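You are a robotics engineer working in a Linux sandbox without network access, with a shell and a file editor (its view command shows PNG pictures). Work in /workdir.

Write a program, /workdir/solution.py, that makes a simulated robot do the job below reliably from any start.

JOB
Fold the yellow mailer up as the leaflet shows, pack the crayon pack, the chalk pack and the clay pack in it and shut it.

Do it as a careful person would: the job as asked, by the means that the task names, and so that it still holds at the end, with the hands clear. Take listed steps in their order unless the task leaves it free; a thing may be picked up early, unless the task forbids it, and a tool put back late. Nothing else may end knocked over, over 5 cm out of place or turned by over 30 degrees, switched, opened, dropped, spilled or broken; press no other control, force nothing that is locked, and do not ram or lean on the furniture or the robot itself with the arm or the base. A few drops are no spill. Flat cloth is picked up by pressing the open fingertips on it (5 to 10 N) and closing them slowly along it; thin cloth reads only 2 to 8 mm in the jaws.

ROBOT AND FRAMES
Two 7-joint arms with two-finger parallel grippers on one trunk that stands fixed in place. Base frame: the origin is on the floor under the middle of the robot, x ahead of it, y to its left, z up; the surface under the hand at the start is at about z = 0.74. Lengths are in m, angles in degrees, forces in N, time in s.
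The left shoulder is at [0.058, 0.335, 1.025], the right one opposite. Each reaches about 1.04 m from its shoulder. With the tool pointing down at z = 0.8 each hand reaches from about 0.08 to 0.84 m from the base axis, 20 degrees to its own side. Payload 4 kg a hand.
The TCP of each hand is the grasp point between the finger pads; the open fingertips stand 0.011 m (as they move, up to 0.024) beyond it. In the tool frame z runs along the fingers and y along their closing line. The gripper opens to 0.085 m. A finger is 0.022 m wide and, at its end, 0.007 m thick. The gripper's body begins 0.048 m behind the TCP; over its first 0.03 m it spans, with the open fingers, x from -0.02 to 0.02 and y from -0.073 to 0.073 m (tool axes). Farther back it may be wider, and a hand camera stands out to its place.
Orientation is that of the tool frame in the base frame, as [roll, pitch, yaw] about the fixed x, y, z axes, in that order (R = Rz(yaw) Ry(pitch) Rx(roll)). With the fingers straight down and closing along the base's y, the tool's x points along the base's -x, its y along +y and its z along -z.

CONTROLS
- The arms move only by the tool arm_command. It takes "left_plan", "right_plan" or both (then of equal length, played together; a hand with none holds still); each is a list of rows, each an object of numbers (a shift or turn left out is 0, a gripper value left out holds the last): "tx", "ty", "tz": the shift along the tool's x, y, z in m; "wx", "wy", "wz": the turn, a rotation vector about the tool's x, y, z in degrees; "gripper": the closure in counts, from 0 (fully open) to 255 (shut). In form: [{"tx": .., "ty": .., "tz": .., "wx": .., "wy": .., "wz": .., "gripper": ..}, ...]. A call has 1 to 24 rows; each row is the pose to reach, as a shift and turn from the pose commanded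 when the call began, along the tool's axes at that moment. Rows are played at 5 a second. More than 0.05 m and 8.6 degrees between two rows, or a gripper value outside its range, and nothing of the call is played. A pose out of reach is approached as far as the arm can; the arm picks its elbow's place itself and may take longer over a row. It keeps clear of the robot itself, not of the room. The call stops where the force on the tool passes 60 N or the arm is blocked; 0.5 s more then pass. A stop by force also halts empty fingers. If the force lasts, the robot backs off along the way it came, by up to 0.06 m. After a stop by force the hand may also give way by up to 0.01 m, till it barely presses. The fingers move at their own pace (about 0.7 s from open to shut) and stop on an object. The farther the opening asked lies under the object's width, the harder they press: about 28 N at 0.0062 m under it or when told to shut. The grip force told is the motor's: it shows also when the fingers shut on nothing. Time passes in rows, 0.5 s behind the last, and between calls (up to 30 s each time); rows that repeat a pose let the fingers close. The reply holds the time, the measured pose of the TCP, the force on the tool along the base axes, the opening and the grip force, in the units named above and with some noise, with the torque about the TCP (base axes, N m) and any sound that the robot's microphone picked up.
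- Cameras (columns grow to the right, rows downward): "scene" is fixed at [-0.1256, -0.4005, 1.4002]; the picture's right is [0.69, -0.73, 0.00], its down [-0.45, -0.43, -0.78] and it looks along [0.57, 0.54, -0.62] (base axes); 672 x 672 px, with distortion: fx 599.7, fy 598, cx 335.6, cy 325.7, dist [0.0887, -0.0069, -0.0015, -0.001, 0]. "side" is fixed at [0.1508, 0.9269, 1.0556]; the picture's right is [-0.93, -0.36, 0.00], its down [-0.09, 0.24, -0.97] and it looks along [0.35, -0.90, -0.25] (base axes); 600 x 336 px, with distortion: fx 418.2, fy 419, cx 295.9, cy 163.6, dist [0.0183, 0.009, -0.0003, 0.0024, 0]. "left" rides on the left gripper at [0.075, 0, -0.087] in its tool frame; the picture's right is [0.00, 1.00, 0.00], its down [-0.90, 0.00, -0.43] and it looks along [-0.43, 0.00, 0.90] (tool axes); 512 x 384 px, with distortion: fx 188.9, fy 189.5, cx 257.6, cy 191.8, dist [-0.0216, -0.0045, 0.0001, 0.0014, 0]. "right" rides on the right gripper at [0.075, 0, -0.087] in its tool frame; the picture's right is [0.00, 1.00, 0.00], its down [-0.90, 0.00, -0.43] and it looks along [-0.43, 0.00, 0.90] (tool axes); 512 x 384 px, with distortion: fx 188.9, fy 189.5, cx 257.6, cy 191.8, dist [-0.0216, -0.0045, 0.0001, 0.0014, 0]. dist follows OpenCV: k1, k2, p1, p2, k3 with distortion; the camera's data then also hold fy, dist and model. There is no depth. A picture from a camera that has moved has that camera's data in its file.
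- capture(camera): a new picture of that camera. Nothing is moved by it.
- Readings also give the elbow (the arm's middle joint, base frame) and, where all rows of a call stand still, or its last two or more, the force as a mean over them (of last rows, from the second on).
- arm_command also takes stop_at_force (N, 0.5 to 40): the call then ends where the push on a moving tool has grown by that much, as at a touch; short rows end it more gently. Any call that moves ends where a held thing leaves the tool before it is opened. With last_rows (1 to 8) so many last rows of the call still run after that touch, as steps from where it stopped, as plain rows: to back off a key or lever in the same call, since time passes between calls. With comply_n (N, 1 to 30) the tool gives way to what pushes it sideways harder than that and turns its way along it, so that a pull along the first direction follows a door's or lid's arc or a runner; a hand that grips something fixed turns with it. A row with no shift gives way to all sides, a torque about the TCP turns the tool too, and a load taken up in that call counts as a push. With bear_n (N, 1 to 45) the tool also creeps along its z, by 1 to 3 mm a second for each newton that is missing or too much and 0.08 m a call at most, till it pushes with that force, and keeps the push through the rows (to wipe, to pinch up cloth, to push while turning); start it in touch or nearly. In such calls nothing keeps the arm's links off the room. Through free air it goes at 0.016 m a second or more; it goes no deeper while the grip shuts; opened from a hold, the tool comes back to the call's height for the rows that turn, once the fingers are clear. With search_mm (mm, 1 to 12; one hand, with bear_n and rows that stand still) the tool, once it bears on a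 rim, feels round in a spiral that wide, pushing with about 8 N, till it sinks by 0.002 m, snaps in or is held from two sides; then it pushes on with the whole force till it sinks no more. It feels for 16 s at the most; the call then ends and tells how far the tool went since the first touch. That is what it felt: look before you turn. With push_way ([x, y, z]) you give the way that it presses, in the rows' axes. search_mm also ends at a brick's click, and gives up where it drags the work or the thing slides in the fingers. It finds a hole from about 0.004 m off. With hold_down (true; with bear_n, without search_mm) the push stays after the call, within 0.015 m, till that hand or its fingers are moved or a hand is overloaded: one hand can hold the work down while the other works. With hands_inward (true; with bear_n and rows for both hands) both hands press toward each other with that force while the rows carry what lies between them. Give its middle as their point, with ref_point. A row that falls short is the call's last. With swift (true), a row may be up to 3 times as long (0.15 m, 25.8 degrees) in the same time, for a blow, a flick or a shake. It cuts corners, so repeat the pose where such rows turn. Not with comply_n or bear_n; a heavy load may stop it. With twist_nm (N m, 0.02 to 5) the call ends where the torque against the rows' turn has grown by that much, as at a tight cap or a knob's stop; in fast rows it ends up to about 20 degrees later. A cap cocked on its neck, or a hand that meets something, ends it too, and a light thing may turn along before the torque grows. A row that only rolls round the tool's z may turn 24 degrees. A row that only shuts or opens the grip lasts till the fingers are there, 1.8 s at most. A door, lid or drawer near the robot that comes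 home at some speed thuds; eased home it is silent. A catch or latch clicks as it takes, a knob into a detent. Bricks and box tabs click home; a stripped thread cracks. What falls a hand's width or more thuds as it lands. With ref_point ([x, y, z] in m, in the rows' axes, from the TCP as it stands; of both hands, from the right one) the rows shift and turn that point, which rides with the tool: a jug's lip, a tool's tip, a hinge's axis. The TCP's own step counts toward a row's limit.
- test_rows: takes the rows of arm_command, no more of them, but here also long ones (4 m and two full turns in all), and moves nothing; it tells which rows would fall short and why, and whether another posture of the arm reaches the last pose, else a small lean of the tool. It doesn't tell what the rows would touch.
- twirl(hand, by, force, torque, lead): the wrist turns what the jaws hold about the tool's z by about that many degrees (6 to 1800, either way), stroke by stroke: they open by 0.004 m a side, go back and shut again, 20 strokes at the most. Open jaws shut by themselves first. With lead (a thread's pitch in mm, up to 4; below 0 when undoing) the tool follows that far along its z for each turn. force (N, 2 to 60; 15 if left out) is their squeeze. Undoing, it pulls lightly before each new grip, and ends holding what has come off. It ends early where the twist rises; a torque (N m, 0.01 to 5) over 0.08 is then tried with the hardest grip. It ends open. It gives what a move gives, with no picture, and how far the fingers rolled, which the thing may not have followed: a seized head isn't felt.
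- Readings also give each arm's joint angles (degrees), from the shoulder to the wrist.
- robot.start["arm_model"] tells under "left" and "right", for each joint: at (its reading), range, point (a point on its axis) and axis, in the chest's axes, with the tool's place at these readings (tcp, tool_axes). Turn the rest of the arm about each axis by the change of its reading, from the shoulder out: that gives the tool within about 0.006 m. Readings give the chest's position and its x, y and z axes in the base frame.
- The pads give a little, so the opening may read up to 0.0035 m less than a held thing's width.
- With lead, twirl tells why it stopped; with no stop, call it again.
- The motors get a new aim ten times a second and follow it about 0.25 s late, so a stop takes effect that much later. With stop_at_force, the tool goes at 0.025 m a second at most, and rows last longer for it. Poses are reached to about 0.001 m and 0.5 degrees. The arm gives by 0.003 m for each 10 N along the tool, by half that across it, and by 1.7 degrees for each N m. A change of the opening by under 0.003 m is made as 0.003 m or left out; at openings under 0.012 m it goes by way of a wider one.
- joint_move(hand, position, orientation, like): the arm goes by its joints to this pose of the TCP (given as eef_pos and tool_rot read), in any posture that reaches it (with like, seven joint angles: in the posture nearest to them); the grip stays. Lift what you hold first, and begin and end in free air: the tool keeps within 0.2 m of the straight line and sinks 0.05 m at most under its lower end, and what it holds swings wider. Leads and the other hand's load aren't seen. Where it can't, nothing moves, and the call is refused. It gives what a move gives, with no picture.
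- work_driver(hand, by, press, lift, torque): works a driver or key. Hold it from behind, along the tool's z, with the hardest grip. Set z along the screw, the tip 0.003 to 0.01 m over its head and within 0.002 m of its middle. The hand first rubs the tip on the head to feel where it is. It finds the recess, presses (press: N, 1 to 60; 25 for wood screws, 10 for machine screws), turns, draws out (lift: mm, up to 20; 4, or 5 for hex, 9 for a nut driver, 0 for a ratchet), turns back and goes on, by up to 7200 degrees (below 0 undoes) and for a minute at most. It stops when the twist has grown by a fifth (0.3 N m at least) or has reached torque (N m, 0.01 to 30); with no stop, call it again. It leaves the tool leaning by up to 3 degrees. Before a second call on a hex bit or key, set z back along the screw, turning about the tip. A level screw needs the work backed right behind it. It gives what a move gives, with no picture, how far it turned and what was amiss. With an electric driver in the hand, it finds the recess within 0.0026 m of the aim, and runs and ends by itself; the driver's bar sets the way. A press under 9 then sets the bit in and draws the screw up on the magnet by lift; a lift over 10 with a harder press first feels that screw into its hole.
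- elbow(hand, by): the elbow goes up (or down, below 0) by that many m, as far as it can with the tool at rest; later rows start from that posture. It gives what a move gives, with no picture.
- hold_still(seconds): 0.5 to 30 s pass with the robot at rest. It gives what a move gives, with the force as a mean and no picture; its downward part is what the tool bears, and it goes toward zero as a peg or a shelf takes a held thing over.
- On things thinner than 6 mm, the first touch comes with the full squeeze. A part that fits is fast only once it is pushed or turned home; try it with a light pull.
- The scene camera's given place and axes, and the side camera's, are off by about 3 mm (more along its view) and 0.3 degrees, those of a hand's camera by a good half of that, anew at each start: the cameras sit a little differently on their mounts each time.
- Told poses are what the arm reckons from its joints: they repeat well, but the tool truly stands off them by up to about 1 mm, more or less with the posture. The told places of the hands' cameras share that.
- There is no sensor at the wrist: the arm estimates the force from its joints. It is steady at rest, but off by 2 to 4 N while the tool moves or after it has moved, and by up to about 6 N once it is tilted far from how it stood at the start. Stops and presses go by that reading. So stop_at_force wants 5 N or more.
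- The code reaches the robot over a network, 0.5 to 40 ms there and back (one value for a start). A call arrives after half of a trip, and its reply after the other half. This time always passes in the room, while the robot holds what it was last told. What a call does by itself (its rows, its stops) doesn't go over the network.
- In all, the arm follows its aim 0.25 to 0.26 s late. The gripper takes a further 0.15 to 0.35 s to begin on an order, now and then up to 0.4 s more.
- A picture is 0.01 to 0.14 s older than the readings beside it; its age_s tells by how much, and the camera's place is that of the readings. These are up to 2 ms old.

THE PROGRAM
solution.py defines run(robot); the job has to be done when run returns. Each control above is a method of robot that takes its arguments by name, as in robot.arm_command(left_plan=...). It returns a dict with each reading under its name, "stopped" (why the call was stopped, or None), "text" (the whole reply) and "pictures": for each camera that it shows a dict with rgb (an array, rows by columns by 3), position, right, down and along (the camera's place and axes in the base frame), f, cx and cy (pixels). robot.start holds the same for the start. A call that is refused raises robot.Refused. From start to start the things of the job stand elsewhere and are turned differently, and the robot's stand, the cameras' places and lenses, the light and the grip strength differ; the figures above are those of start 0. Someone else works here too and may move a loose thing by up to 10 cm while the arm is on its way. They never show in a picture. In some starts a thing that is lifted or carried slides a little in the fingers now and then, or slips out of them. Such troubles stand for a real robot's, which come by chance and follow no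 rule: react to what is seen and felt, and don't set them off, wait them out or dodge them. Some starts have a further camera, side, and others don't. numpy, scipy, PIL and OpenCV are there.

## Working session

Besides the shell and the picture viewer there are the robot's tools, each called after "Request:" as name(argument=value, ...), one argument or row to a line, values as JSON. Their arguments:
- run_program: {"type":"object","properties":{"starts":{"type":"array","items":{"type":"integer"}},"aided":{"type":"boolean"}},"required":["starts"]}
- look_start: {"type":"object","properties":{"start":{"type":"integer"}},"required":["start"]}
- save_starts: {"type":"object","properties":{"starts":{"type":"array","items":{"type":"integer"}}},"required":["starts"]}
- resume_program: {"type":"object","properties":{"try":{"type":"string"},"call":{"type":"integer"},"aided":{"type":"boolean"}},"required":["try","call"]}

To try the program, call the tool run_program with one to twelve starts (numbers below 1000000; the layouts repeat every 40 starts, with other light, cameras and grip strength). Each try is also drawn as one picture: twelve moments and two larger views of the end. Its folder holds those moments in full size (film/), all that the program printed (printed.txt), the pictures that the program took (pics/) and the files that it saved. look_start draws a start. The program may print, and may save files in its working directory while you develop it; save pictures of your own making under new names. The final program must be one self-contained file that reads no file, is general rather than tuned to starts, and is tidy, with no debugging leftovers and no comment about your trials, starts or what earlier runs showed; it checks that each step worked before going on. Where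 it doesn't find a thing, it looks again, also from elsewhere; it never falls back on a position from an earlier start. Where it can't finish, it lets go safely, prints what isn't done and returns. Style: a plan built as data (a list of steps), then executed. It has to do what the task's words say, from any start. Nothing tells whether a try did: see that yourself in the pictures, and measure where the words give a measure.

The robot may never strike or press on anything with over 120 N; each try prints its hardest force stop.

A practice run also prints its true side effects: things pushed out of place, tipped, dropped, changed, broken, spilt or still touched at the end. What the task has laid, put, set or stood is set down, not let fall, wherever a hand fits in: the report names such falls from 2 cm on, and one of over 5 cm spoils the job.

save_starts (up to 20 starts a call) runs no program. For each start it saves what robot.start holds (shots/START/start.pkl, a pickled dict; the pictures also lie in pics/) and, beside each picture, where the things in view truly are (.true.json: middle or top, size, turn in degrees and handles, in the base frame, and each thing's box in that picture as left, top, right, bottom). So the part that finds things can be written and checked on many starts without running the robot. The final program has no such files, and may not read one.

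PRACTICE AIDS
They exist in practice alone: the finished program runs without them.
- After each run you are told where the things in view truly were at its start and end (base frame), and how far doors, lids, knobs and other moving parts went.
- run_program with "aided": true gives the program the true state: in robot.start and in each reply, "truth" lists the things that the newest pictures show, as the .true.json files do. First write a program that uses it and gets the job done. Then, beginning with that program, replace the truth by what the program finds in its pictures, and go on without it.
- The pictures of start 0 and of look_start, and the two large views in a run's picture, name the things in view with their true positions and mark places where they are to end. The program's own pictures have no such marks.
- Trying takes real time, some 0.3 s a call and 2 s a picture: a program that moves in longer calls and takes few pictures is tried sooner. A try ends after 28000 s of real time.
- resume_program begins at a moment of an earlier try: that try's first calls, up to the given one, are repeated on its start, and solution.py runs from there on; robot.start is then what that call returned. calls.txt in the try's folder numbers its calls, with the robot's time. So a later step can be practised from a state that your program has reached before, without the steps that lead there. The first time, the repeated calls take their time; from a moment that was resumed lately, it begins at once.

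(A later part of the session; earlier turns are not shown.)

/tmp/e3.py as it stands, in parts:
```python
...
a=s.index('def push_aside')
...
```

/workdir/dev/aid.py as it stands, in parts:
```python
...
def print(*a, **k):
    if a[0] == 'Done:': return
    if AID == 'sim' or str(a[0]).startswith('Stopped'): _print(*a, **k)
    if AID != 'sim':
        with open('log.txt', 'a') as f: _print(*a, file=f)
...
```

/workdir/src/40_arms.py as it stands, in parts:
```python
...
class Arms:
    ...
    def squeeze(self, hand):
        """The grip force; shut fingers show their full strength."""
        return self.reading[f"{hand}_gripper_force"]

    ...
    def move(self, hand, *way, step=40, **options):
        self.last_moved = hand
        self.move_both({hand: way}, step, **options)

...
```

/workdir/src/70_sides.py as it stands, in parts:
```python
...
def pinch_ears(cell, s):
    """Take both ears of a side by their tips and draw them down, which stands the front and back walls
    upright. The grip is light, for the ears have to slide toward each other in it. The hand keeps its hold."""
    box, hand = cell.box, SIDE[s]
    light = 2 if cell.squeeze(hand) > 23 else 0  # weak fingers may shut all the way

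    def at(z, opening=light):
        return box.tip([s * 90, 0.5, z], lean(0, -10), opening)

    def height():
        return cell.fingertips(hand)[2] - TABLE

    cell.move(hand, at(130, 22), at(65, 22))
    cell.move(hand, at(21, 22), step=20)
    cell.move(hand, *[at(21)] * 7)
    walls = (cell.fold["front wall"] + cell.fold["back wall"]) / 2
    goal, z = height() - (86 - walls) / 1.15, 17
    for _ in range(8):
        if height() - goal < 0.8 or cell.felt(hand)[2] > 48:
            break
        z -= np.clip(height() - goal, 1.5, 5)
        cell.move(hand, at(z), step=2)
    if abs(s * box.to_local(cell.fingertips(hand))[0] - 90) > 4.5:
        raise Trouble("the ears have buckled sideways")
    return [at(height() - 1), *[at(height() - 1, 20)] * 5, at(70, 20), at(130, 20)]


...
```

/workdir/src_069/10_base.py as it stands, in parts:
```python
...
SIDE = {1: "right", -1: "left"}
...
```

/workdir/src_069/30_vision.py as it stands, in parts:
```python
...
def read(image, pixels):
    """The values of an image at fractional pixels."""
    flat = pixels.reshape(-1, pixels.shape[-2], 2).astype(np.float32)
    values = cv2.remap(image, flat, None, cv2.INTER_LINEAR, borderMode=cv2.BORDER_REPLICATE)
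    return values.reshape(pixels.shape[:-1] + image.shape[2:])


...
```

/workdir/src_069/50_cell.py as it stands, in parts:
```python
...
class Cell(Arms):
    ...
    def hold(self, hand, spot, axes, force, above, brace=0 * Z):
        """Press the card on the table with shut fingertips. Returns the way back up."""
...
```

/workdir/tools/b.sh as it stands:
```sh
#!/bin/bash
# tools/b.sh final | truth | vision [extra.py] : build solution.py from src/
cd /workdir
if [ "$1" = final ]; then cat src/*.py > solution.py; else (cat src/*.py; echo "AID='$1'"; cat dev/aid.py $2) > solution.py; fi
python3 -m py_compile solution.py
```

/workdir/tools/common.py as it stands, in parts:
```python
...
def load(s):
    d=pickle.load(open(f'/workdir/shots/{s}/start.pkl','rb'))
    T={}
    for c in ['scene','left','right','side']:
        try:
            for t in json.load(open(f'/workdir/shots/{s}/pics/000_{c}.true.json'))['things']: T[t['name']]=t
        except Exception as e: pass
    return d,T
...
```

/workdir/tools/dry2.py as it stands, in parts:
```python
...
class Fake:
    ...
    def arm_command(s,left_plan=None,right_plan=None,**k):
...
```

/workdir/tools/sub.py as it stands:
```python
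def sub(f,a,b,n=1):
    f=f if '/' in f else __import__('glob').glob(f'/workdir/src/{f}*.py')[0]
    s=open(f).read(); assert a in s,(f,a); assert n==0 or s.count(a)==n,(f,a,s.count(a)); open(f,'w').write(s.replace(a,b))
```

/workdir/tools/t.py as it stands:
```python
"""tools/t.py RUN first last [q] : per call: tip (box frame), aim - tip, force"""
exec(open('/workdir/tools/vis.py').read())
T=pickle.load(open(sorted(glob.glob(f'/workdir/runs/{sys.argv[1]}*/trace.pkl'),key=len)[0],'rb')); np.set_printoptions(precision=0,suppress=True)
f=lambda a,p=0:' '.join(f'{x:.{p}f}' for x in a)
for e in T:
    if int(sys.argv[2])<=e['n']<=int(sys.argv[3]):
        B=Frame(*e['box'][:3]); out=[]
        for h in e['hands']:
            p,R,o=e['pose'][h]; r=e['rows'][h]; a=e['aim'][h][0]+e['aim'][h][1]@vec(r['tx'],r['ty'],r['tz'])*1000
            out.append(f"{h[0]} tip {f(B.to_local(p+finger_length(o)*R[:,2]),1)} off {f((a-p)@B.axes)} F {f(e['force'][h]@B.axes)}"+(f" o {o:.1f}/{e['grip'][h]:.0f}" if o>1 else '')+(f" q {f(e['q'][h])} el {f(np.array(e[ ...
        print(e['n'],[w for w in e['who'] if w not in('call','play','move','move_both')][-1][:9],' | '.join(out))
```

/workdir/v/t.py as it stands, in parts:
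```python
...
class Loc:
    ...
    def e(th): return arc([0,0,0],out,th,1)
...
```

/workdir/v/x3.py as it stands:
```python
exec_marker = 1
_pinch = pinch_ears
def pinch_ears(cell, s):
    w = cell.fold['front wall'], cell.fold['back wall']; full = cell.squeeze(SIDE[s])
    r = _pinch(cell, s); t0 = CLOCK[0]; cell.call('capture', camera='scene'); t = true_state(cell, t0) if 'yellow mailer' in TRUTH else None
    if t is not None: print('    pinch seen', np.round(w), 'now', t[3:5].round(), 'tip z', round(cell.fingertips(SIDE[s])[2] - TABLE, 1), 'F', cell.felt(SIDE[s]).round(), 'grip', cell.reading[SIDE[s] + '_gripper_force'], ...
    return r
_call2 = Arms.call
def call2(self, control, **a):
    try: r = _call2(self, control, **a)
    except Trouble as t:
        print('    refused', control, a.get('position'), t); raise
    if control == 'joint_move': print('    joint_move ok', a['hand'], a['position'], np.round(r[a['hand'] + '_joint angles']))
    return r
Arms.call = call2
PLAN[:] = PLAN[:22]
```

Request:
run_program(
  starts=[152,84,105,98,101,103],
  aided=true,
)

```text
start 152: the program ran to its end; ended at 524 s after 333 calls; force stops 0; side effects: none; picture: runs/071_start152/film.png
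truly, at the start (base frame, m): yellow mailer middle [0.321, 0.157, 0.741], turned -91.0 degrees; crayon pack middle [0.309, -0.165, 0.753], turned -81.0 degrees; yellow mailer inside top [0.325, 0.157, 0.743], turned -91.0 degrees; chalk pack middle [0.389, -0.158, 0.753], turned -90.0 degrees; clay pack middle [0.469, -0.151, 0.753], turned -82.0 degrees; yellow mailer left lid wing middle [0.478, 0.258, 0.741], turned to 0.0 degrees (shut 90.0, open 0.0); yellow mailer lid middle [0.476, 0.155, 0.741], turned to -0.0 degrees (shut 90.0, open 0.0); yellow mailer tuck flap middle [0.549, 0.153, 0.741], turned to -0.0 degrees (shut 90.0, open 0.0); mailer leaflet middle [0.728, 0.193, 0.873], turned -102.0 degrees; yellow mailer left back ear middle [0.399, 0.267, 0.741], turned to 0.0 degrees (shut 90.0, open 0.0); yellow mailer back wall middle [0.399, 0.156, 0.741], turned to -0.0 degrees (shut 90.0, open 0.0); art goods tray middle [0.389, -0.158, 0.747], turned -85.0 degrees; yellow mailer right lid wing middle [0.474, 0.051, 0.741], turned to 0.0 degrees (shut 90.0, open 0.0); yellow mailer left outer wall middle [0.323, 0.28, 0.741], turned to -0.0 degrees (shut 90.0, open 0.0); yellow mailer left wall top middle [0.323, 0.313, 0.741], turned to -0.0 degrees (shut 90.0, open 0.0); yellow mailer right back ear middle [0.396, 0.045, 0.741], turned to 0.0 degrees (shut 90.0, open 0.0)
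truly, at the end (base frame, m): yellow mailer middle [0.467, 0.13, 0.741], turned -95.0 degrees; crayon pack middle [0.309, -0.165, 0.753], turned -81.0 degrees; yellow mailer inside top [0.471, 0.13, 0.743], turned -95.0 degrees; chalk pack middle [0.389, -0.158, 0.753], turned -90.0 degrees; clay pack middle [0.469, -0.151, 0.753], turned -82.0 degrees; yellow mailer tuck flap middle [0.507, 0.127, 0.919], turned to 21.9 degrees (shut 90.0, open 0.0); yellow mailer left lid wing middle [0.525, 0.229, 0.848], turned to 0.1 degrees (shut 90.0, open 0.0); yellow mailer right lid wing middle [0.506, 0.023, 0.848], turned to 1.4 degrees (shut 90.0, open 0.0); yellow mailer left wall top middle [0.474, 0.22, 0.8], turned to 94.4 degrees (shut 90.0, open 0.0); yellow mailer right wall top middle [0.459, 0.04, 0.8], turned to 94.1 degrees (shut 90.0, open 0.0); yellow mailer lid middle [0.516, 0.126, 0.848], turned to 0.3 degrees (shut 90.0, open 0.0); yellow mailer left outer wall middle [0.475, 0.223, 0.771], turned to 89.5 degrees (shut 90.0, open 0.0); yellow mailer right outer wall middle [0.458, 0.037, 0.771], turned to 89.5 degrees (shut 90.0, open 0.0); yellow mailer left inner wall middle [0.474, 0.216, 0.771], turned to 84.9 degrees (shut 90.0, open 0.0); yellow mailer left front ear middle [0.447, 0.222, 0.769], turned to 89.4 degrees (shut 90.0, open 0.0); yellow mailer right inner wall middle [0.459, 0.044, 0.771], turned to 85.2 degrees (shut 90.0, open 0.0)
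truly, parts that move: yellow mailer left lid wing turns from 90 (shut) to 0 (open) degrees: 0 at the start, 0 to 0.1 on the way, 0.1 at the end; yellow mailer lid turns from 90 (shut) to 0 (open) degrees: -0 at the start, -0 to 13.6 on the way, 0.3 at the end; yellow mailer tuck flap turns from 90 (shut) to 0 (open) degrees: -0 at the start, -0 to 47.9 on the way, 21.9 at the end; yellow mailer left back ear turns from 90 (shut) to 0 (open) degrees: 0 at the start, -15.8 to 172 on the way, 89.7 at the end; yellow mailer back wall turns from 90 (shut) to 0 (open) degrees: -0 at the start, -0 to 144.8 on the way, 89.5 at the end; yellow mailer right lid wing turns from 90 (shut) to 0 (open) degrees: 0 at the start, 0 to 2.2 on the way, 1.4 at the end; yellow mailer left outer wall turns from 90 (shut) to 0 (open) degrees: -0 at the start, -0.1 to 90.4 on the way, 89.5 at the end; yellow mailer left wall top turns from 90 (shut) to 0 (open) degrees: -0 at the start, -0 to 109.9 on the way, 94.4 at the end

start 84: the program ran to its end; ended at 540 s after 336 calls; force stops 0; side effects: none; picture: runs/071_start84/film.png
truly, at the start (base frame, m): yellow mailer middle [0.351, 0.32, 0.741], turned -83.0 degrees; crayon pack middle [0.348, -0.045, 0.753], turned -80.0 degrees; yellow mailer inside top [0.355, 0.321, 0.743], turned -83.0 degrees; chalk pack middle [0.428, -0.037, 0.753], turned -89.0 degrees; clay pack middle [0.507, -0.029, 0.753], turned -81.0 degrees; art goods tray middle [0.428, -0.037, 0.747], turned -84.0 degrees; yellow mailer left lid wing middle [0.491, 0.443, 0.741], turned to 0.0 degrees (shut 90.0, open 0.0); yellow mailer left back ear middle [0.413, 0.44, 0.741], turned to 0.0 degrees (shut 90.0, open 0.0); yellow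 mailer right inner wall middle [0.375, 0.134, 0.741], turned to -0.0 degrees (shut 90.0, open 0.0); yellow mailer right wall top middle [0.371, 0.165, 0.741], turned to -0.0 degrees (shut 90.0, open 0.0); yellow mailer left inner wall middle [0.326, 0.506, 0.741], turned to -0.0 degrees (shut 90.0, open 0.0); yellow mailer left wall top middle [0.33, 0.475, 0.741], turned to -0.0 degrees (shut 90.0, open 0.0); yellow mailer left outer wall middle [0.335, 0.442, 0.741], turned to -0.0 degrees (shut 90.0, open 0.0); yellow mailer lid middle [0.505, 0.34, 0.741], turned to -0.0 degrees (shut 90.0, open 0.0); yellow mailer tuck flap middle [0.577, 0.35, 0.741], turned to -0.0 degrees (shut 90.0, open 0.0); yellow mailer back wall middle [0.429, 0.33, 0.741], turned to -0.0 degrees (shut 90.0, open 0.0)
truly, at the end (base frame, m): yellow mailer middle [0.469, 0.194, 0.741], turned -95.0 degrees; crayon pack middle [0.348, -0.045, 0.753], turned -80.0 degrees; yellow mailer inside top [0.473, 0.194, 0.743], turned -95.0 degrees; chalk pack middle [0.428, -0.037, 0.753], turned -89.0 degrees; clay pack middle [0.507, -0.029, 0.753], turned -81.0 degrees; yellow mailer tuck flap middle [0.506, 0.191, 0.919], turned to 21.9 degrees (shut 90.0, open 0.0); yellow mailer left lid wing middle [0.525, 0.293, 0.848], turned to 0.1 degrees (shut 90.0, open 0.0); yellow mailer right lid wing middle [0.507, 0.087, 0.848], turned to 1.4 degrees (shut 90.0, open 0.0); yellow mailer left wall top middle [0.477, 0.284, 0.8], turned to 94.8 degrees (shut 90.0, open 0.0); yellow mailer right wall top middle [0.461, 0.104, 0.8], turned to 94.1 degrees (shut 90.0, open 0.0); yellow mailer lid middle [0.516, 0.19, 0.848], turned to 0.4 degrees (shut 90.0, open 0.0); yellow mailer left outer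 wall middle [0.477, 0.287, 0.771], turned to 89.6 degrees (shut 90.0, open 0.0); yellow mailer right outer wall middle [0.461, 0.101, 0.771], turned to 89.6 degrees (shut 90.0, open 0.0); yellow mailer left front ear middle [0.449, 0.286, 0.769], turned to 89.5 degrees (shut 90.0, open 0.0); yellow mailer left inner wall middle [0.476, 0.28, 0.771], turned to 84.5 degrees (shut 90.0, open 0.0); yellow mailer right front ear middle [0.433, 0.107, 0.769], turned to 89.4 degrees (shut 90.0, open 0.0)
truly, parts that move: yellow mailer left lid wing turns from 90 (shut) to 0 (open) degrees: 0 at the start, 0 to 0.1 on the way, 0.1 at the end; yellow mailer left back ear turns from 90 (shut) to 0 (open) degrees: 0 at the start, -16.4 to 172 on the way, 89.5 at the end; yellow mailer right inner wall turns from 90 (shut) to 0 (open) degrees: -0 at the start, -0.1 to 108.6 on the way, 85.2 at the end; yellow mailer right wall top turns from 90 (shut) to 0 (open) degrees: -0 at the start, -0 to 101.7 on the way, 94.1 at the end; yellow mailer left inner wall turns from 90 (shut) to 0 (open) degrees: -0 at the start, -0.1 to 109.4 on the way, 84.5 at the end; yellow mailer left wall top turns from 90 (shut) to 0 (open) degrees: -0 at the start, -0 to 107.3 on the way, 94.8 at the end; yellow mailer left outer wall turns from 90 (shut) to 0 (open) degrees: -0 at the start, -0.1 to 90.4 on the way, 89.6 at the end; yellow mailer lid turns from 90 (shut) to 0 (open) degrees: -0 at the start, -0 to 13.7 on the way, 0.4 at the end

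start 105: the program ran to its end; ended at 534 s after 333 calls; force stops 0; side effects: none; picture: runs/071_start105/film.png
truly, at the start (base frame, m): yellow mailer middle [0.327, 0.125, 0.741], turned -73.0 degrees; crayon pack middle [0.321, -0.289, 0.753], turned -65.0 degrees; yellow mailer inside top [0.331, 0.126, 0.743], turned -73.0 degrees; chalk pack middle [0.395, -0.261, 0.753], turned -74.0 degrees; clay pack middle [0.47, -0.233, 0.753], turned -66.0 degrees; art goods tray middle [0.395, -0.261, 0.747], turned -69.0 degrees; yellow mailer back wall middle [0.402, 0.149, 0.741], turned to -0.0 degrees (shut 90.0, open 0.0); yellow mailer right back ear middle [0.434, 0.042, 0.741], turned to 0.0 degrees (shut 90.0, open 0.0); yellow mailer right lid wing middle [0.506, 0.073, 0.741], turned to 0.0 degrees (shut 90.0, open 0.0); green plug middle [0.477, -0.427, 0.746], turned -90.0 degrees; yellow mailer lid middle [0.475, 0.171, 0.741], turned to -0.0 degrees (shut 90.0, open 0.0); green plug middle [0.477, -0.453, 0.746], turned -90.0 degrees; yellow mailer right outer wall middle [0.364, 0.008, 0.741], turned to -0.0 degrees (shut 90.0, open 0.0); yellow mailer tuck flap middle [0.545, 0.193, 0.741], turned to -0.0 degrees (shut 90.0, open 0.0); mailer leaflet middle [0.715, 0.124, 0.873], turned -84.0 degrees; blue plug middle [0.477, -0.487, 0.746], turned -90.0 degrees
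truly, at the end (base frame, m): yellow mailer middle [0.457, 0.129, 0.741], turned -95.0 degrees; crayon pack middle [0.321, -0.289, 0.753], turned -65.0 degrees; yellow mailer inside top [0.461, 0.128, 0.743], turned -95.0 degrees; chalk pack middle [0.395, -0.261, 0.753], turned -74.0 degrees; clay pack middle [0.47, -0.233, 0.753], turned -66.0 degrees; yellow mailer tuck flap middle [0.497, 0.125, 0.919], turned to 22.7 degrees (shut 90.0, open 0.0); yellow mailer left lid wing middle [0.515, 0.227, 0.848], turned to 0.1 degrees (shut 90.0, open 0.0); yellow mailer right lid wing middle [0.497, 0.021, 0.848], turned to 1.4 degrees (shut 90.0, open 0.0); yellow mailer left wall top middle [0.465, 0.218, 0.8], turned to 94.2 degrees (shut 90.0, open 0.0); yellow mailer lid middle [0.507, 0.124, 0.848], turned to 0.4 degrees (shut 90.0, open 0.0); yellow mailer right wall top middle [0.45, 0.039, 0.8], turned to 94.2 degrees (shut 90.0, open 0.0); yellow mailer left outer wall middle [0.465, 0.222, 0.771], turned to 89.5 degrees (shut 90.0, open 0.0); yellow mailer left inner wall middle [0.464, 0.215, 0.771], turned to 85.1 degrees (shut 90.0, open 0.0); yellow mailer left front ear middle [0.437, 0.221, 0.769], turned to 89.4 degrees (shut 90.0, open 0.0); yellow mailer right outer wall middle [0.449, 0.035, 0.771], turned to 89.5 degrees (shut 90.0, open 0.0); yellow mailer right inner wall middle [0.45, 0.042, 0.771], turned to 85.1 degrees (shut 90.0, open 0.0)
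truly, parts that move: yellow mailer back wall turns from 90 (shut) to 0 (open) degrees: -0 at the start, -0 to 144.8 on the way, 89.5 at the end; yellow mailer right back ear turns from 90 (shut) to 0 (open) degrees: 0 at the start, -15.6 to 172 on the way, 89.5 at the end; yellow mailer right lid wing turns from 90 (shut) to 0 (open) degrees: 0 at the start, 0 to 2.3 on the way, 1.4 at the end; yellow mailer lid turns from 90 (shut) to 0 (open) degrees: -0 at the start, -0 to 13.6 on the way, 0.4 at the end; yellow mailer right outer wall turns from 90 (shut) to 0 (open) degrees: -0 at the start, -0.1 to 96.5 on the way, 89.5 at the end; yellow mailer tuck flap turns from 90 (shut) to 0 (open) degrees: -0 at the start, -0 to 49.9 on the way, 22.7 at the end; yellow mailer left lid wing turns from 90 (shut) to 0 (open) degrees: 0 at the start, 0 to 0.1 on the way, 0.1 at the end; yellow mailer left back ear turns from 90 (shut) to 0 (open) degrees: 0 at the start, -15.5 to 172 on the way, 89.6 at the end

start 98: the program ran to its end; ended at 513 s after 327 calls; force stops 0; side effects: none; picture: runs/071_start98/film.png
truly, at the start (base frame, m): yellow mailer middle [0.383, 0.179, 0.741], turned -66.0 degrees; crayon pack middle [0.338, -0.211, 0.753], turned -80.0 degrees; yellow mailer inside top [0.387, 0.181, 0.743], turned -66.0 degrees; chalk pack middle [0.417, -0.203, 0.753], turned -89.0 degrees; clay pack middle [0.497, -0.195, 0.753], turned -81.0 degrees; yellow mailer lid middle [0.525, 0.242, 0.741], turned to -0.0 degrees (shut 90.0, open 0.0); yellow mailer back wall middle [0.455, 0.211, 0.741], turned to -0.0 degrees (shut 90.0, open 0.0); yellow mailer left lid wing middle [0.484, 0.336, 0.741], turned to 0.0 degrees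 (shut 90.0, open 0.0); yellow mailer tuck flap middle [0.592, 0.271, 0.741], turned to -0.0 degrees (shut 90.0, open 0.0); art goods tray middle [0.417, -0.203, 0.747], turned -84.0 degrees; yellow mailer left back ear middle [0.409, 0.312, 0.741], turned to 0.0 degrees (shut 90.0, open 0.0); yellow mailer right lid wing middle [0.567, 0.147, 0.741], turned to 0.0 degrees (shut 90.0, open 0.0); yellow mailer right back ear middle [0.498, 0.108, 0.741], turned to 0.0 degrees (shut 90.0, open 0.0); yellow mailer left outer wall middle [0.334, 0.292, 0.741], turned to -0.0 degrees (shut 90.0, open 0.0); yellow mailer right outer wall middle [0.432, 0.067, 0.741], turned to -0.0 degrees (shut 90.0, open 0.0); green plug middle [0.527, -0.377, 0.746], turned -90.0 degrees
truly, at the end (base frame, m): yellow mailer middle [0.467, 0.131, 0.741], turned -95.0 degrees; crayon pack middle [0.338, -0.211, 0.753], turned -80.0 degrees; yellow mailer inside top [0.471, 0.13, 0.743], turned -95.0 degrees; chalk pack middle [0.417, -0.203, 0.753], turned -89.0 degrees; clay pack middle [0.497, -0.195, 0.753], turned -81.0 degrees; yellow mailer tuck flap middle [0.506, 0.127, 0.919], turned to 21.7 degrees (shut 90.0, open 0.0); yellow mailer left lid wing middle [0.524, 0.23, 0.848], turned to 0.1 degrees (shut 90.0, open 0.0); yellow mailer right lid wing middle [0.507, 0.024, 0.848], turned to 1.4 degrees (shut 90.0, open 0.0); yellow mailer left wall top middle [0.474, 0.221, 0.8], turned to 94.4 degrees (shut 90.0, open 0.0); yellow mailer right wall top middle [0.459, 0.041, 0.8], turned to 94.2 degrees (shut 90.0, open 0.0); yellow mailer lid middle [0.516, 0.127, 0.848], turned to 0.3 degrees (shut 90.0, open 0.0); yellow mailer left outer wall middle [0.474, 0.224, 0.771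], turned to 89.6 degrees (shut 90.0, open 0.0); yellow mailer right outer wall middle [0.459, 0.037, 0.771], turned to 89.5 degrees (shut 90.0, open 0.0); yellow mailer left inner wall middle [0.474, 0.217, 0.771], turned to 84.9 degrees (shut 90.0, open 0.0); yellow mailer left front ear middle [0.447, 0.223, 0.769], turned to 89.6 degrees (shut 90.0, open 0.0); yellow mailer right inner wall middle [0.459, 0.045, 0.771], turned to 85.1 degrees (shut 90.0, open 0.0)
truly, parts that move: yellow mailer lid turns from 90 (shut) to 0 (open) degrees: -0 at the start, -0.1 to 13.7 on the way, 0.3 at the end; yellow mailer back wall turns from 90 (shut) to 0 (open) degrees: -0 at the start, -0 to 144.9 on the way, 89.6 at the end; yellow mailer left lid wing turns from 90 (shut) to 0 (open) degrees: 0 at the start, 0 to 0.1 on the way, 0.1 at the end; yellow mailer tuck flap turns from 90 (shut) to 0 (open) degrees: -0 at the start, -0 to 49 on the way, 21.7 at the end; yellow mailer left back ear turns from 90 (shut) to 0 (open) degrees: 0 at the start, -16.1 to 172 on the way, 89.8 at the end; yellow mailer right lid wing turns from 90 (shut) to 0 (open) degrees: 0 at the start, 0 to 2.5 on the way, 1.4 at the end; yellow mailer right back ear turns from 90 (shut) to 0 (open) degrees: 0 at the start, -16.2 to 172 on the way, 89.4 at the end; yellow mailer left outer wall turns from 90 (shut) to 0 (open) degrees: -0 at the start, -0.1 to 90.5 on the way, 89.6 at the end

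start 101: the program ran to its end; ended at 516 s after 332 calls; force stops 0; side effects: none; picture: runs/071_start101/film.png
truly, at the start (base frame, m): yellow mailer middle [0.352, 0.188, 0.741], turned -73.0 degrees; crayon pack middle [0.359, -0.193, 0.753], turned -65.0 degrees; yellow mailer inside top [0.356, 0.189, 0.743], turned -73.0 degrees; chalk pack middle [0.433, -0.164, 0.753], turned -74.0 degrees; clay pack middle [0.508, -0.136, 0.753], turned -66.0 degrees; art goods tray middle [0.433, -0.164, 0.747], turned -69.0 degrees; green plug middle [0.527, -0.327, 0.746], turned -90.0 degrees; green plug middle [0.527, -0.353, 0.746], turned -90.0 degrees; yellow mailer lid middle [0.501, 0.233, 0.741], turned to -0.0 degrees (shut 90.0, open 0.0); yellow mailer back wall middle [0.427, 0.21, 0.741], turned to -0.0 degrees (shut 90.0, open 0.0); blue plug middle [0.527, -0.387, 0.746], turned -90.0 degrees; yellow mailer tuck flap middle [0.571, 0.254, 0.741], turned to -0.0 degrees (shut 90.0, open 0.0); yellow mailer right lid wing middle [0.531, 0.134, 0.741], turned to 0.0 degrees (shut 90.0, open 0.0); green lead middle [0.641, -0.34, 0.743]; yellow mailer right back ear middle [0.458, 0.104, 0.741], turned to 0.0 degrees (shut 90.0, open 0.0); yellow mailer left lid wing middle [0.471, 0.332, 0.741], turned to 0.0 degrees (shut 90.0, open 0.0)
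truly, at the end (base frame, m): yellow mailer middle [0.468, 0.13, 0.741], turned -95.0 degrees; crayon pack middle [0.359, -0.193, 0.753], turned -65.0 degrees; yellow mailer inside top [0.472, 0.13, 0.743], turned -95.0 degrees; chalk pack middle [0.433, -0.164, 0.753], turned -74.0 degrees; clay pack middle [0.508, -0.136, 0.753], turned -66.0 degrees; yellow mailer tuck flap middle [0.508, 0.127, 0.92], turned to 19.6 degrees (shut 90.0, open 0.0); yellow mailer left lid wing middle [0.525, 0.229, 0.848], turned to 0.2 degrees (shut 90.0, open 0.0); yellow mailer right lid wing middle [0.508, 0.023, 0.848], turned to 1.4 degrees (shut 90.0, open 0.0); yellow mailer left wall top middle [0.475, 0.22, 0.8], turned to 94.4 degrees (shut 90.0, open 0.0); yellow mailer right wall top middle [0.46, 0.041, 0.8], turned to 94.0 degrees (shut 90.0, open 0.0); yellow mailer lid middle [0.517, 0.126, 0.848], turned to 0.4 degrees (shut 90.0, open 0.0); yellow mailer left outer wall middle [0.476, 0.224, 0.771], turned to 89.6 degrees (shut 90.0, open 0.0); yellow mailer right outer wall middle [0.46, 0.037, 0.771], turned to 89.5 degrees (shut 90.0, open 0.0); yellow mailer left inner wall middle [0.475, 0.217, 0.771], turned to 84.9 degrees (shut 90.0, open 0.0); yellow mailer left front ear middle [0.448, 0.222, 0.769], turned to 89.7 degrees (shut 90.0, open 0.0); yellow mailer right inner wall middle [0.461, 0.044, 0.771], turned to 85.3 degrees (shut 90.0, open 0.0)
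truly, parts that move: yellow mailer lid turns from 90 (shut) to 0 (open) degrees: -0 at the start, -0 to 14.4 on the way, 0.4 at the end; yellow mailer back wall turns from 90 (shut) to 0 (open) degrees: -0 at the start, -0 to 144.9 on the way, 89.7 at the end; yellow mailer tuck flap turns from 90 (shut) to 0 (open) degrees: -0 at the start, -0 to 44.7 on the way, 19.6 at the end; yellow mailer right lid wing turns from 90 (shut) to 0 (open) degrees: 0 at the start, 0 to 2.6 on the way, 1.4 at the end; yellow mailer right back ear turns from 90 (shut) to 0 (open) degrees: 0 at the start, -16.1 to 172 on the way, 89.5 at the end; yellow mailer left lid wing turns from 90 (shut) to 0 (open) degrees: 0 at the start, 0 to 0.2 on the way, 0.2 at the end; yellow mailer left back ear turns from 90 (shut) to 0 (open) degrees: 0 at the start, -16 to 172 on the way, 90 at the end; yellow mailer left outer wall turns from 90 (shut) to 0 (open) degrees: -0 at the start, -0.1 to 90.4 on the way, 89.6 at the end

start 103: the program ran to its end; ended at 515 s after 325 calls; force stops 0; side effects: none; picture: runs/071_start103/film.png
truly, at the start (base frame, m): yellow mailer middle [0.41, 0.211, 0.741], turned -84.0 degrees; crayon pack middle [0.393, -0.105, 0.753], turned -77.0 degrees; yellow mailer inside top [0.414, 0.211, 0.743], turned -84.0 degrees; chalk pack middle [0.472, -0.093, 0.753], turned -86.0 degrees; clay pack middle [0.552, -0.081, 0.753], turned -78.0 degrees; green plug middle [0.577, -0.277, 0.746], turned -90.0 degrees; art goods tray middle [0.472, -0.093, 0.747], turned -81.0 degrees; green plug middle [0.577, -0.303, 0.746], turned -90.0 degrees; yellow mailer left back ear middle [0.476, 0.329, 0.741], turned to 0.0 degrees (shut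 90.0, open 0.0); yellow mailer left lid wing middle [0.555, 0.329, 0.741], turned to 0.0 degrees (shut 90.0, open 0.0); blue plug middle [0.577, -0.337, 0.746], turned -90.0 degrees; yellow mailer back wall middle [0.488, 0.219, 0.741], turned to -0.0 degrees (shut 90.0, open 0.0); yellow mailer left outer wall middle [0.398, 0.333, 0.741], turned to -0.0 degrees (shut 90.0, open 0.0); yellow mailer left wall top middle [0.395, 0.366, 0.741], turned to -0.0 degrees (shut 90.0, open 0.0); yellow mailer lid middle [0.565, 0.226, 0.741], turned to -0.0 degrees (shut 90.0, open 0.0); blue plug middle [0.577, -0.363, 0.746], turned -90.0 degrees
truly, at the end (base frame, m): yellow mailer middle [0.483, 0.148, 0.741], turned -95.0 degrees; crayon pack middle [0.393, -0.105, 0.753], turned -77.0 degrees; yellow mailer inside top [0.487, 0.148, 0.743], turned -95.0 degrees; chalk pack middle [0.472, -0.093, 0.753], turned -86.0 degrees; clay pack middle [0.552, -0.081, 0.753], turned -78.0 degrees; yellow mailer tuck flap middle [0.523, 0.145, 0.919], turned to 20.8 degrees (shut 90.0, open 0.0); yellow mailer left lid wing middle [0.541, 0.247, 0.848], turned to 0.1 degrees (shut 90.0, open 0.0); yellow mailer right lid wing middle [0.522, 0.041, 0.848], turned to 1.4 degrees (shut 90.0, open 0.0); yellow mailer left wall top middle [0.491, 0.238, 0.8], turned to 94.4 degrees (shut 90.0, open 0.0); yellow mailer right wall top middle [0.475, 0.058, 0.8], turned to 94.2 degrees (shut 90.0, open 0.0); yellow mailer lid middle [0.532, 0.144, 0.848], turned to 0.5 degrees (shut 90.0, open 0.0); yellow mailer left outer wall middle [0.491, 0.241, 0.771], turned to 89.5 degrees (shut 90.0, open 0.0); yellow mailer left inner wall middle [0.491, 0.234, 0.771], turned to 84.9 degrees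 (shut 90.0, open 0.0); yellow mailer left front ear middle [0.463, 0.241, 0.769], turned to 89.4 degrees (shut 90.0, open 0.0); yellow mailer right outer wall middle [0.475, 0.055, 0.771], turned to 89.5 degrees (shut 90.0, open 0.0); yellow mailer right inner wall middle [0.475, 0.062, 0.771], turned to 85.1 degrees (shut 90.0, open 0.0)
truly, parts that move: yellow mailer left back ear turns from 90 (shut) to 0 (open) degrees: 0 at the start, -15.8 to 172 on the way, 89.6 at the end; yellow mailer left lid wing turns from 90 (shut) to 0 (open) degrees: 0 at the start, 0 to 0.1 on the way, 0.1 at the end; yellow mailer back wall turns from 90 (shut) to 0 (open) degrees: -0 at the start, -0 to 144.8 on the way, 89.6 at the end; yellow mailer left outer wall turns from 90 (shut) to 0 (open) degrees: -0 at the start, -0.1 to 90.5 on the way, 89.5 at the end; yellow mailer left wall top turns from 90 (shut) to 0 (open) degrees: -0 at the start, -0 to 108.6 on the way, 94.4 at the end; yellow mailer lid turns from 90 (shut) to 0 (open) degrees: -0 at the start, -0 to 13.8 on the way, 0.5 at the end; yellow mailer left inner wall turns from 90 (shut) to 0 (open) degrees: -0 at the start, -0.1 to 100 on the way, 84.9 at the end; yellow mailer left front ear turns from 90 (shut) to 0 (open) degrees: -0 at the start, -24.7 to 172 on the way, 89.4 at the end
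```

```bash
cd /workdir; tools/b.sh final; python3 tools/s.py 071; for d in runs/071*; do echo $d; grep -h "pinch seen\|refused\|joint_move ok" $d/log.txt | grep -v "1.03\]"; done; for s in 152 98 103; do python3 tools/t.py 071_start$s 0 1000 | grep pinch_ear | tail -5; done
```

```text
== 101 end 332 516s bring box near s  err2.8  [330 -84 13 -61 0] [296 -12 13 -70 0] [262 60 13 -62 0]
== 103 end 325 515s bring box near s  err2.0  [261 -67 13 -72 0] [242 11 13 -81 0] [223 89 13 -73 0]
    33 again lay blank straight
== 105 end 333 534s bring box near s  err3.2  [428 -99 13 -60 0] [394 -28 13 -69 0] [360 45 13 -61 0]
== 152 end 332 524s bring box near s  err3.3  [308 -130 13 -76 0] [294 -51 13 -85 0] [280 28 13 -77 0]
== 84 end 336 540s bring box near s  err3.0  [249 -97 13 -75 0] [233 -18 13 -84 0] [218 60 13 -76 0]
== 98 end 327 513s bring box near s  err1.3  [351 -99 13 -75 0] [336 -20 13 -84 0] [322 59 13 -76 0]
    33 again lay blank straight
runs/071_start101
    pinch seen [71. 72.] now [90. 88.] tip z 7.4 F [-1. -1. 13.] grip 37.3 of 22.3
    joint_move ok right [0.48, -0.2, 1.12] [-11.  23. -46.  71.  16.  92. 149.]
runs/071_start103
    pinch seen [71. 71.] now [88. 88.] tip z 7.5 F [-1.  1.  6.] grip 15.8 of 15.1
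    joint_move ok right [0.48, -0.2, 1.12] [-10.  22. -42.  71.  15.  92. 150.]
runs/071_start105
    pinch seen [72. 71.] now [87. 86.] tip z 8.9 F [-2. -1.  7.] grip 11.8 of 23.7
    joint_move ok right [0.48, -0.2, 1.12] [-11.  23. -45.  71.  16.  92. 149.]
runs/071_start152
    pinch seen [72. 72.] now [87. 86.] tip z 8.9 F [-1. -1. 18.] grip 33.9 of 29.8
    refused joint_move [0.48, -0.2, 1.12] joint_move was refused: it found no way there; nothing moved
    joint_move ok right [0.435, -0.2, 1.12] [-20.  18. -55.  79.  15.  90. 146.]
runs/071_start84
    pinch seen [70. 73.] now [88. 89.] tip z 7.1 F [ 0. -2. 16.] grip 37.1 of 34.0
    joint_move ok right [0.48, -0.2, 1.12] [-11.  23. -45.  71.  16.  93. 149.]
runs/071_start98
    pinch seen [72. 71.] now [89. 88.] tip z 7.0 F [-3. -1. 11.] grip 24.6 of 23.4
    joint_move ok right [0.48, -0.2, 1.12] [-10.  22. -43.  72.  15.  92. 150.]Traceback (most recent call last):
  File "/workdir/tools/t.py", line 7, in <module>
    B=Frame(*e['box'][:3]); out=[]
             ~~~~~~~~^^^^
TypeError: 'NoneType' object is not subscriptable
Traceback (most recent call last):
  File "/workdir/tools/t.py", line 7, in <module>
    B=Frame(*e['box'][:3]); out=[]
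             ~~~~~~~~^^^^
TypeError: 'NoneType' object is not subscriptable
Traceback (most recent call last):
  File "/workdir/tools/t.py", line 7, in <module>
    B=Frame(*e['box'][:3]); out=[]
             ~~~~~~~~^^^^
TypeError: 'NoneType' object is not subscriptable
```

```bash
cd /workdir; for s in 152 84 98 105 101 103; do echo $s; python3 tools/t.py 071_start$s 190 260 | grep pinch_ear | tail -7; done; python3 - <<'E'
import pickle,glob,numpy as np
for s in (152,84,98,105,101,103):
    T=pickle.load(open(f'/workdir/runs/071_start{s}/trace.pkl','rb'))
    g=[e['grip']['left'] for e in T if e['pose']['left'][2]<1]
    print(s,np.percentile(g,[5,25,50,75,95]))
    i=[k for k,e in enumerate(T) if 'pinch_ears' in e['who']][0]
    print([(round(e['pose']['left'][2],1),e['grip']['left']) for e in T[i-8:i+8]])
E
```

```text
152
84
98
105
101
103
152 [28.11 29.   29.7  30.1  31.09]
[(0.0, 28.6), (0.0, 29.2), (0.0, 28.9), (0.0, 29.0), (0.0, 28.6), (0.0, 29.1), (0.0, 29.5), (0.0, 29.8), (22.1, 0.0), (22.1, 0.2), (2.9, 34.2), (3.1, 34.0), (3.1, 33.8), (3.1, 33.9), (3.1, 34.2), (3.1, 34.4)]
84 [31.7  33.15 33.6  33.9  34.27]
[(0.0, 32.1), (0.0, 31.9), (0.0, 31.8), (0.0, 32.1), (0.0, 32.0), (0.0, 31.5), (0.0, 34.0), (0.0, 34.0), (22.1, 0.0), (22.1, 0.0), (3.2, 37.0), (3.2, 37.0), (3.2, 37.1), (3.2, 37.0), (3.2, 37.1), (3.2, 36.5)]
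98 [18.8 22.9 23.3 23.5 23.8]
[(0.0, 18.9), (0.0, 18.9), (0.0, 19.3), (0.0, 19.4), (0.0, 19.5), (0.0, 18.7), (0.0, 24.1), (0.0, 23.4), (22.1, 0.2), (22.1, 0.1), (3.2, 25.0), (3.2, 23.8), (3.2, 24.4), (3.2, 24.6), (3.2, 24.8), (3.2, 24.3)]
105 [23.1  23.4  23.8  30.95 33.1 ]
[(0.0, 30.6), (0.0, 31.0), (0.0, 30.9), (0.0, 30.6), (0.0, 30.8), (0.0, 31.0), (0.0, 23.4), (0.0, 23.7), (22.1, 0.2), (22.1, 0.2), (2.9, 11.2), (3.2, 11.9), (3.2, 12.4), (3.2, 11.8), (3.2, 12.1), (3.2, 11.5)]
101 [21.6   21.9   22.3   32.    33.995]
[(0.0, 32.0), (0.0, 32.3), (0.0, 31.5), (0.0, 31.8), (0.0, 32.4), (0.0, 31.7), (0.0, 22.1), (0.0, 22.3), (21.9, 0.0), (21.9, 0.1), (2.7, 36.6), (3.3, 37.5), (3.3, 36.7), (3.3, 37.3), (3.3, 37.0), (3.3, 37.1)]
103 [10.985 14.8   15.2   15.6   17.1  ]
[(0.0, 11.0), (0.0, 10.5), (0.0, 11.5), (0.0, 11.2), (0.0, 11.0), (0.0, 11.2), (0.0, 15.5), (0.0, 15.1), (22.0, 0.1), (22.0, 0.1), (3.2, 16.3), (3.2, 16.8), (3.2, 16.6), (3.2, 15.8), (3.2, 17.1), (3.2, 16.3)]
```

```bash
cd /workdir; cat tools/r.py; python3 - <<'E'
import pickle
for s in (152,101):
    T=pickle.load(open(f'/workdir/runs/071_start{s}/trace.pkl','rb'))
    print(s,[(e['n'],round(e['pose']['left'][2],1)) for e in T if 'pinch_ears' in e['who']])
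E
grep -n "HALF_CARD" src/10* src/20* | head -3; sed -n 222,236p runs/071_start152/calls.txt | cut -c1-150
```

```text
"""tools/r.py RUN CALL MODE 'first' ['last'] [extra.py] : build a solution.py that resumes after the look that ended at CALL"""
import sys,os,zlib,base64
exec(open('/workdir/tools/vis.py').read())
L,t=loadlog(sys.argv[1]); n=int(sys.argv[2]); e=next(e for e in L if e['calls']==n)
s=np.where(np.isfinite(e['true']),e['true'],e['seen']) if e['true'] is not None else e['seen']
m={p['hand']:list(map(float,p['mount'])) for p in e['pics']}
blob=base64.b64encode(zlib.compress(pickle.dumps((list(map(float,s)),m,float(t['edge']),np.clip(t['distance'],-120,120).astype(int).tolist())),9)).decode()
a=sys.argv[4:]; extra=open(a.pop()).read() if a[-1].endswith('.py') else ''
open('/workdir/v/resume.py','w').write(f"FIRST_CALL={n}\nSAVED='{blob}'\ndef run(robot): resume(robot,{','.join(map(repr,a))})\n"+extra)
os.system(f'/workdir/tools/b.sh {sys.argv[3]} v/resume.py')
152 [(246, 22.1), (247, 22.1), (248, 2.9), (249, 3.1), (250, 3.1), (251, 3.1)]
101 [(245, 21.9), (246, 21.9), (247, 2.7), (248, 3.3), (249, 3.3), (250, 3.3)]
src/20_model.py:3:HALF_CARD = 1.4
src/20_model.py:76:        places = {"floor": (self.frame.axes, self.frame.to_base(HALF_CARD * Z))}
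222 326.5 s arm_command
223 328.2 s arm_command
224 331.7 s arm_command
225 333.4 s arm_command
226 335.2 s arm_command
227 337.6 s arm_command
228 339.4 s arm_command
229 341.7 s arm_command
230 341.7 s capture
231 341.8 s capture
232 343.8 s arm_command
233 345.1 s arm_command
234 346.4 s arm_command
235 347.3 s arm_command
236 349.9 s arm_command
```

```bash
cd /workdir; cat > solution.py <<'E'
def run(robot):
    def grip(o, n=7):
        r = robot.arm_command(left_plan=[{"gripper": 255 * (1 - o / 85.2)}] * n)
        return r
    for rep in range(2):
        out = []
        for o in (3.0, 2.67, 2.5, 2.34, 2.2, 2.1, 2.0):
            r = grip(o); a = (r["left_opening"] * 1000, r["left_gripper_force"]); r = grip(o, 3)
            out.append(f"{o}: {a[0]:.1f}/{a[1]:.1f} {r['left_opening']*1000:.1f}/{r['left_gripper_force']:.1f}")
            grip(22, 5)
        print("; ".join(out))
    out = []
    for o in (2.67, 2.34, 2.0, 0, 2.34):
        r = grip(o); out.append(f"{o}: {r['left_opening']*1000:.1f}/{r['left_gripper_force']:.1f}")
    print("no reopening", "; ".join(out))
E
```

```text
(no output)
```

Request:
resume_program(
  try="071_start152",
  call=247,
)

```text
start 152: the program ran to its end; ended at 461 s after 47 calls; force stops 0; side effects: kit box left front ear is still touched; kit box left back ear is still touched; picture: runs/072_start152/film.png
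truly, at the start (base frame, m): yellow mailer middle [0.321, 0.157, 0.741], turned -91.0 degrees; crayon pack middle [0.309, -0.165, 0.753], turned -81.0 degrees; yellow mailer inside top [0.325, 0.157, 0.743], turned -91.0 degrees; chalk pack middle [0.389, -0.158, 0.753], turned -90.0 degrees; clay pack middle [0.469, -0.151, 0.753], turned -82.0 degrees; yellow mailer left lid wing middle [0.478, 0.258, 0.741], turned to 0.0 degrees (shut 90.0, open 0.0); yellow mailer lid middle [0.476, 0.155, 0.741], turned to -0.0 degrees (shut 90.0, open 0.0); yellow mailer tuck flap middle [0.549, 0.153, 0.741], turned to -0.0 degrees (shut 90.0, open 0.0); mailer leaflet middle [0.728, 0.193, 0.873], turned -102.0 degrees; yellow mailer left back ear middle [0.399, 0.267, 0.741], turned to 0.0 degrees (shut 90.0, open 0.0); yellow mailer back wall middle [0.399, 0.156, 0.741], turned to -0.0 degrees (shut 90.0, open 0.0); art goods tray middle [0.389, -0.158, 0.747], turned -85.0 degrees; yellow mailer right lid wing middle [0.474, 0.051, 0.741], turned to 0.0 degrees (shut 90.0, open 0.0); yellow mailer left outer wall middle [0.323, 0.28, 0.741], turned to -0.0 degrees (shut 90.0, open 0.0); yellow mailer left wall top middle [0.323, 0.313, 0.741], turned to -0.0 degrees (shut 90.0, open 0.0); yellow mailer right back ear middle [0.396, 0.045, 0.741], turned to 0.0 degrees (shut 90.0, open 0.0)
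truly, at the end (base frame, m): yellow mailer middle [0.446, 0.219, 0.742], turned -96.0 degrees; crayon pack middle [0.309, -0.165, 0.753], turned -81.0 degrees; yellow mailer inside top [0.45, 0.219, 0.743], turned -96.0 degrees; chalk pack middle [0.389, -0.158, 0.753], turned -90.0 degrees; clay pack middle [0.469, -0.151, 0.753], turned -82.0 degrees; yellow mailer left front ear middle [0.417, 0.311, 0.775], turned to 93.1 degrees (shut 90.0, open 0.0); yellow mailer left back ear middle [0.492, 0.304, 0.775], turned to 92.5 degrees (shut 90.0, open 0.0); yellow mailer left outer wall middle [0.458, 0.342, 0.742], turned to 0.0 degrees (shut 90.0, open 0.0); yellow mailer left wall top middle [0.461, 0.374, 0.742], turned to 0.7 degrees (shut 90.0, open 0.0); yellow mailer left inner wall middle [0.464, 0.404, 0.752], turned to 21.4 degrees (shut 90.0, open 0.0); yellow mailer left lid wing middle [0.537, 0.314, 0.843], turned to 0.1 degrees (shut 90.0, open 0.0); yellow mailer front wall middle [0.388, 0.225, 0.769], turned to 72.0 degrees (shut 90.0, open 0.0); yellow mailer back wall middle [0.503, 0.213, 0.77], turned to 72.2 degrees (shut 90.0, open 0.0); yellow mailer lid middle [0.526, 0.211, 0.843], turned to 0.5 degrees (shut 90.0, open 0.0); yellow mailer right front ear middle [0.399, 0.135, 0.775], turned to 92.5 degrees (shut 90.0, open 0.0); yellow mailer tuck flap middle [0.538, 0.21, 0.914], turned to 22.1 degrees (shut 90.0, open 0.0)
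truly, parts that move: yellow mailer left lid wing turns from 90 (shut) to 0 (open) degrees: 0 at the start, 0 to 0.1 on the way, 0.1 at the end; yellow mailer lid turns from 90 (shut) to 0 (open) degrees: -0 at the start, -0 to 13.6 on the way, 0.5 at the end; yellow mailer tuck flap turns from 90 (shut) to 0 (open) degrees: -0 at the start, -0 to 47.9 on the way, 22.1 at the end; yellow mailer left back ear turns from 90 (shut) to 0 (open) degrees: 0 at the start, -15.8 to 172 on the way, 92.5 at the end; yellow mailer back wall turns from 90 (shut) to 0 (open) degrees: -0 at the start, -0 to 144.8 on the way, 72.2 at the end; yellow mailer right lid wing turns from 90 (shut) to 0 (open) degrees: 0 at the start, 0 to 2.2 on the way, 1.5 at the end; yellow mailer left outer wall turns from 90 (shut) to 0 (open) degrees: -0 at the start, -0.1 to 0.1 on the way, 0 at the end; yellow mailer left wall top turns from 90 (shut) to 0 (open) degrees: -0 at the start, -0 to 12 on the way, 0.7 at the end
3.0: 3.9/0.0 3.9/0.0; 2.67: 3.1/11.6 3.1/11.3; 2.5: 3.1/11.6 3.1/10.9; 2.34: 2.9/34.1 2.9/33.7; 2.2: 3.1/34.0 3.1/34.9; 2.1: 3.1/34.4 3.1/33.8; 2.0: 3.1/33.7 3.1/33.8
3.0: 3.1/11.3 3.1/10.9; 2.67: 3.1/11.6 3.1/11.5; 2.5: 3.1/11.6 3.1/11.6; 2.34: 3.1/33.9 3.1/34.2; 2.2: 3.1/34.4 3.1/34.0; 2.1: 3.1/34.1 3.1/34.9; 2.0: 3.1/33.6 3.1/33.4
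no reopening 2.67: 3.1/11.4; 2.34: 3.1/10.9; 2.0: 3.1/34.5; 0: 3.1/33.8; 2.34: 3.1/34.1
```

```bash
cd /workdir; python3 - <<'E'
exec(open('tools/sub.py').read())
sub('70','''    box, hand = cell.box, SIDE[s]
    light = 2 if cell.squeeze(hand) > 23 else 0  # weak fingers may shut all the way

    def at(z, opening=light):
''','''    box, hand = cell.box, SIDE[s]

    def at(z, opening):
''')
sub('70','''    cell.move(hand, *[at(21)] * 7)
''','''    for grip in (2.8, 2.1, 0):
        cell.move(hand, *[at(21, grip)] * 7)
        if cell.squeeze(hand) > 7.5:
            break
''')
sub('70','''        cell.move(hand, at(z), step=2)''','''        cell.move(hand, at(z, grip), step=2)''')
sub('70','''return [at(height() - 1), *''','''return [at(height() - 1, grip), *''')
sub('70','''    upright. The grip is light, for the ears have to slide toward each other in it. The hand keeps its hold."""''','''    upright. It takes the lightest grip that holds, for the ears have to slide in it, and keeps its hold."""''')
sub('40','''        """The grip force; shut fingers show their full strength."""
''','')
E
sed -n 56,86p src/70*; sed -i 's/PLAN\[:22\]/PLAN[:17]/' v/x3.py; tools/b.sh vision v/x3.py
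```

```text
def pinch_ears(cell, s):
    """Take both ears of a side by their tips and draw them down, which stands the front and back walls
    upright. It takes the lightest grip that holds, for the ears have to slide in it, and keeps its hold."""
    box, hand = cell.box, SIDE[s]

    def at(z, opening):
        return box.tip([s * 90, 0.5, z], lean(0, -10), opening)

    def height():
        return cell.fingertips(hand)[2] - TABLE

    cell.move(hand, at(130, 22), at(65, 22))
    cell.move(hand, at(21, 22), step=20)
    for grip in (2.8, 2.1, 0):
        cell.move(hand, *[at(21, grip)] * 7)
        if cell.squeeze(hand) > 7.5:
            break
    walls = (cell.fold["front wall"] + cell.fold["back wall"]) / 2
    goal, z = height() - (86 - walls) / 1.15, 17
    for _ in range(8):
        if height() - goal < 0.8 or cell.felt(hand)[2] > 48:
            break
        z -= np.clip(height() - goal, 1.5, 5)
        cell.move(hand, at(z, grip), step=2)
    if abs(s * box.to_local(cell.fingertips(hand))[0] - 90) > 4.5:
        raise Trouble("the ears have buckled sideways")
    return [at(height() - 1, grip), *[at(height() - 1, 20)] * 5, at(70, 20), at(130, 20)]


def over_top(box, s, z):
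```

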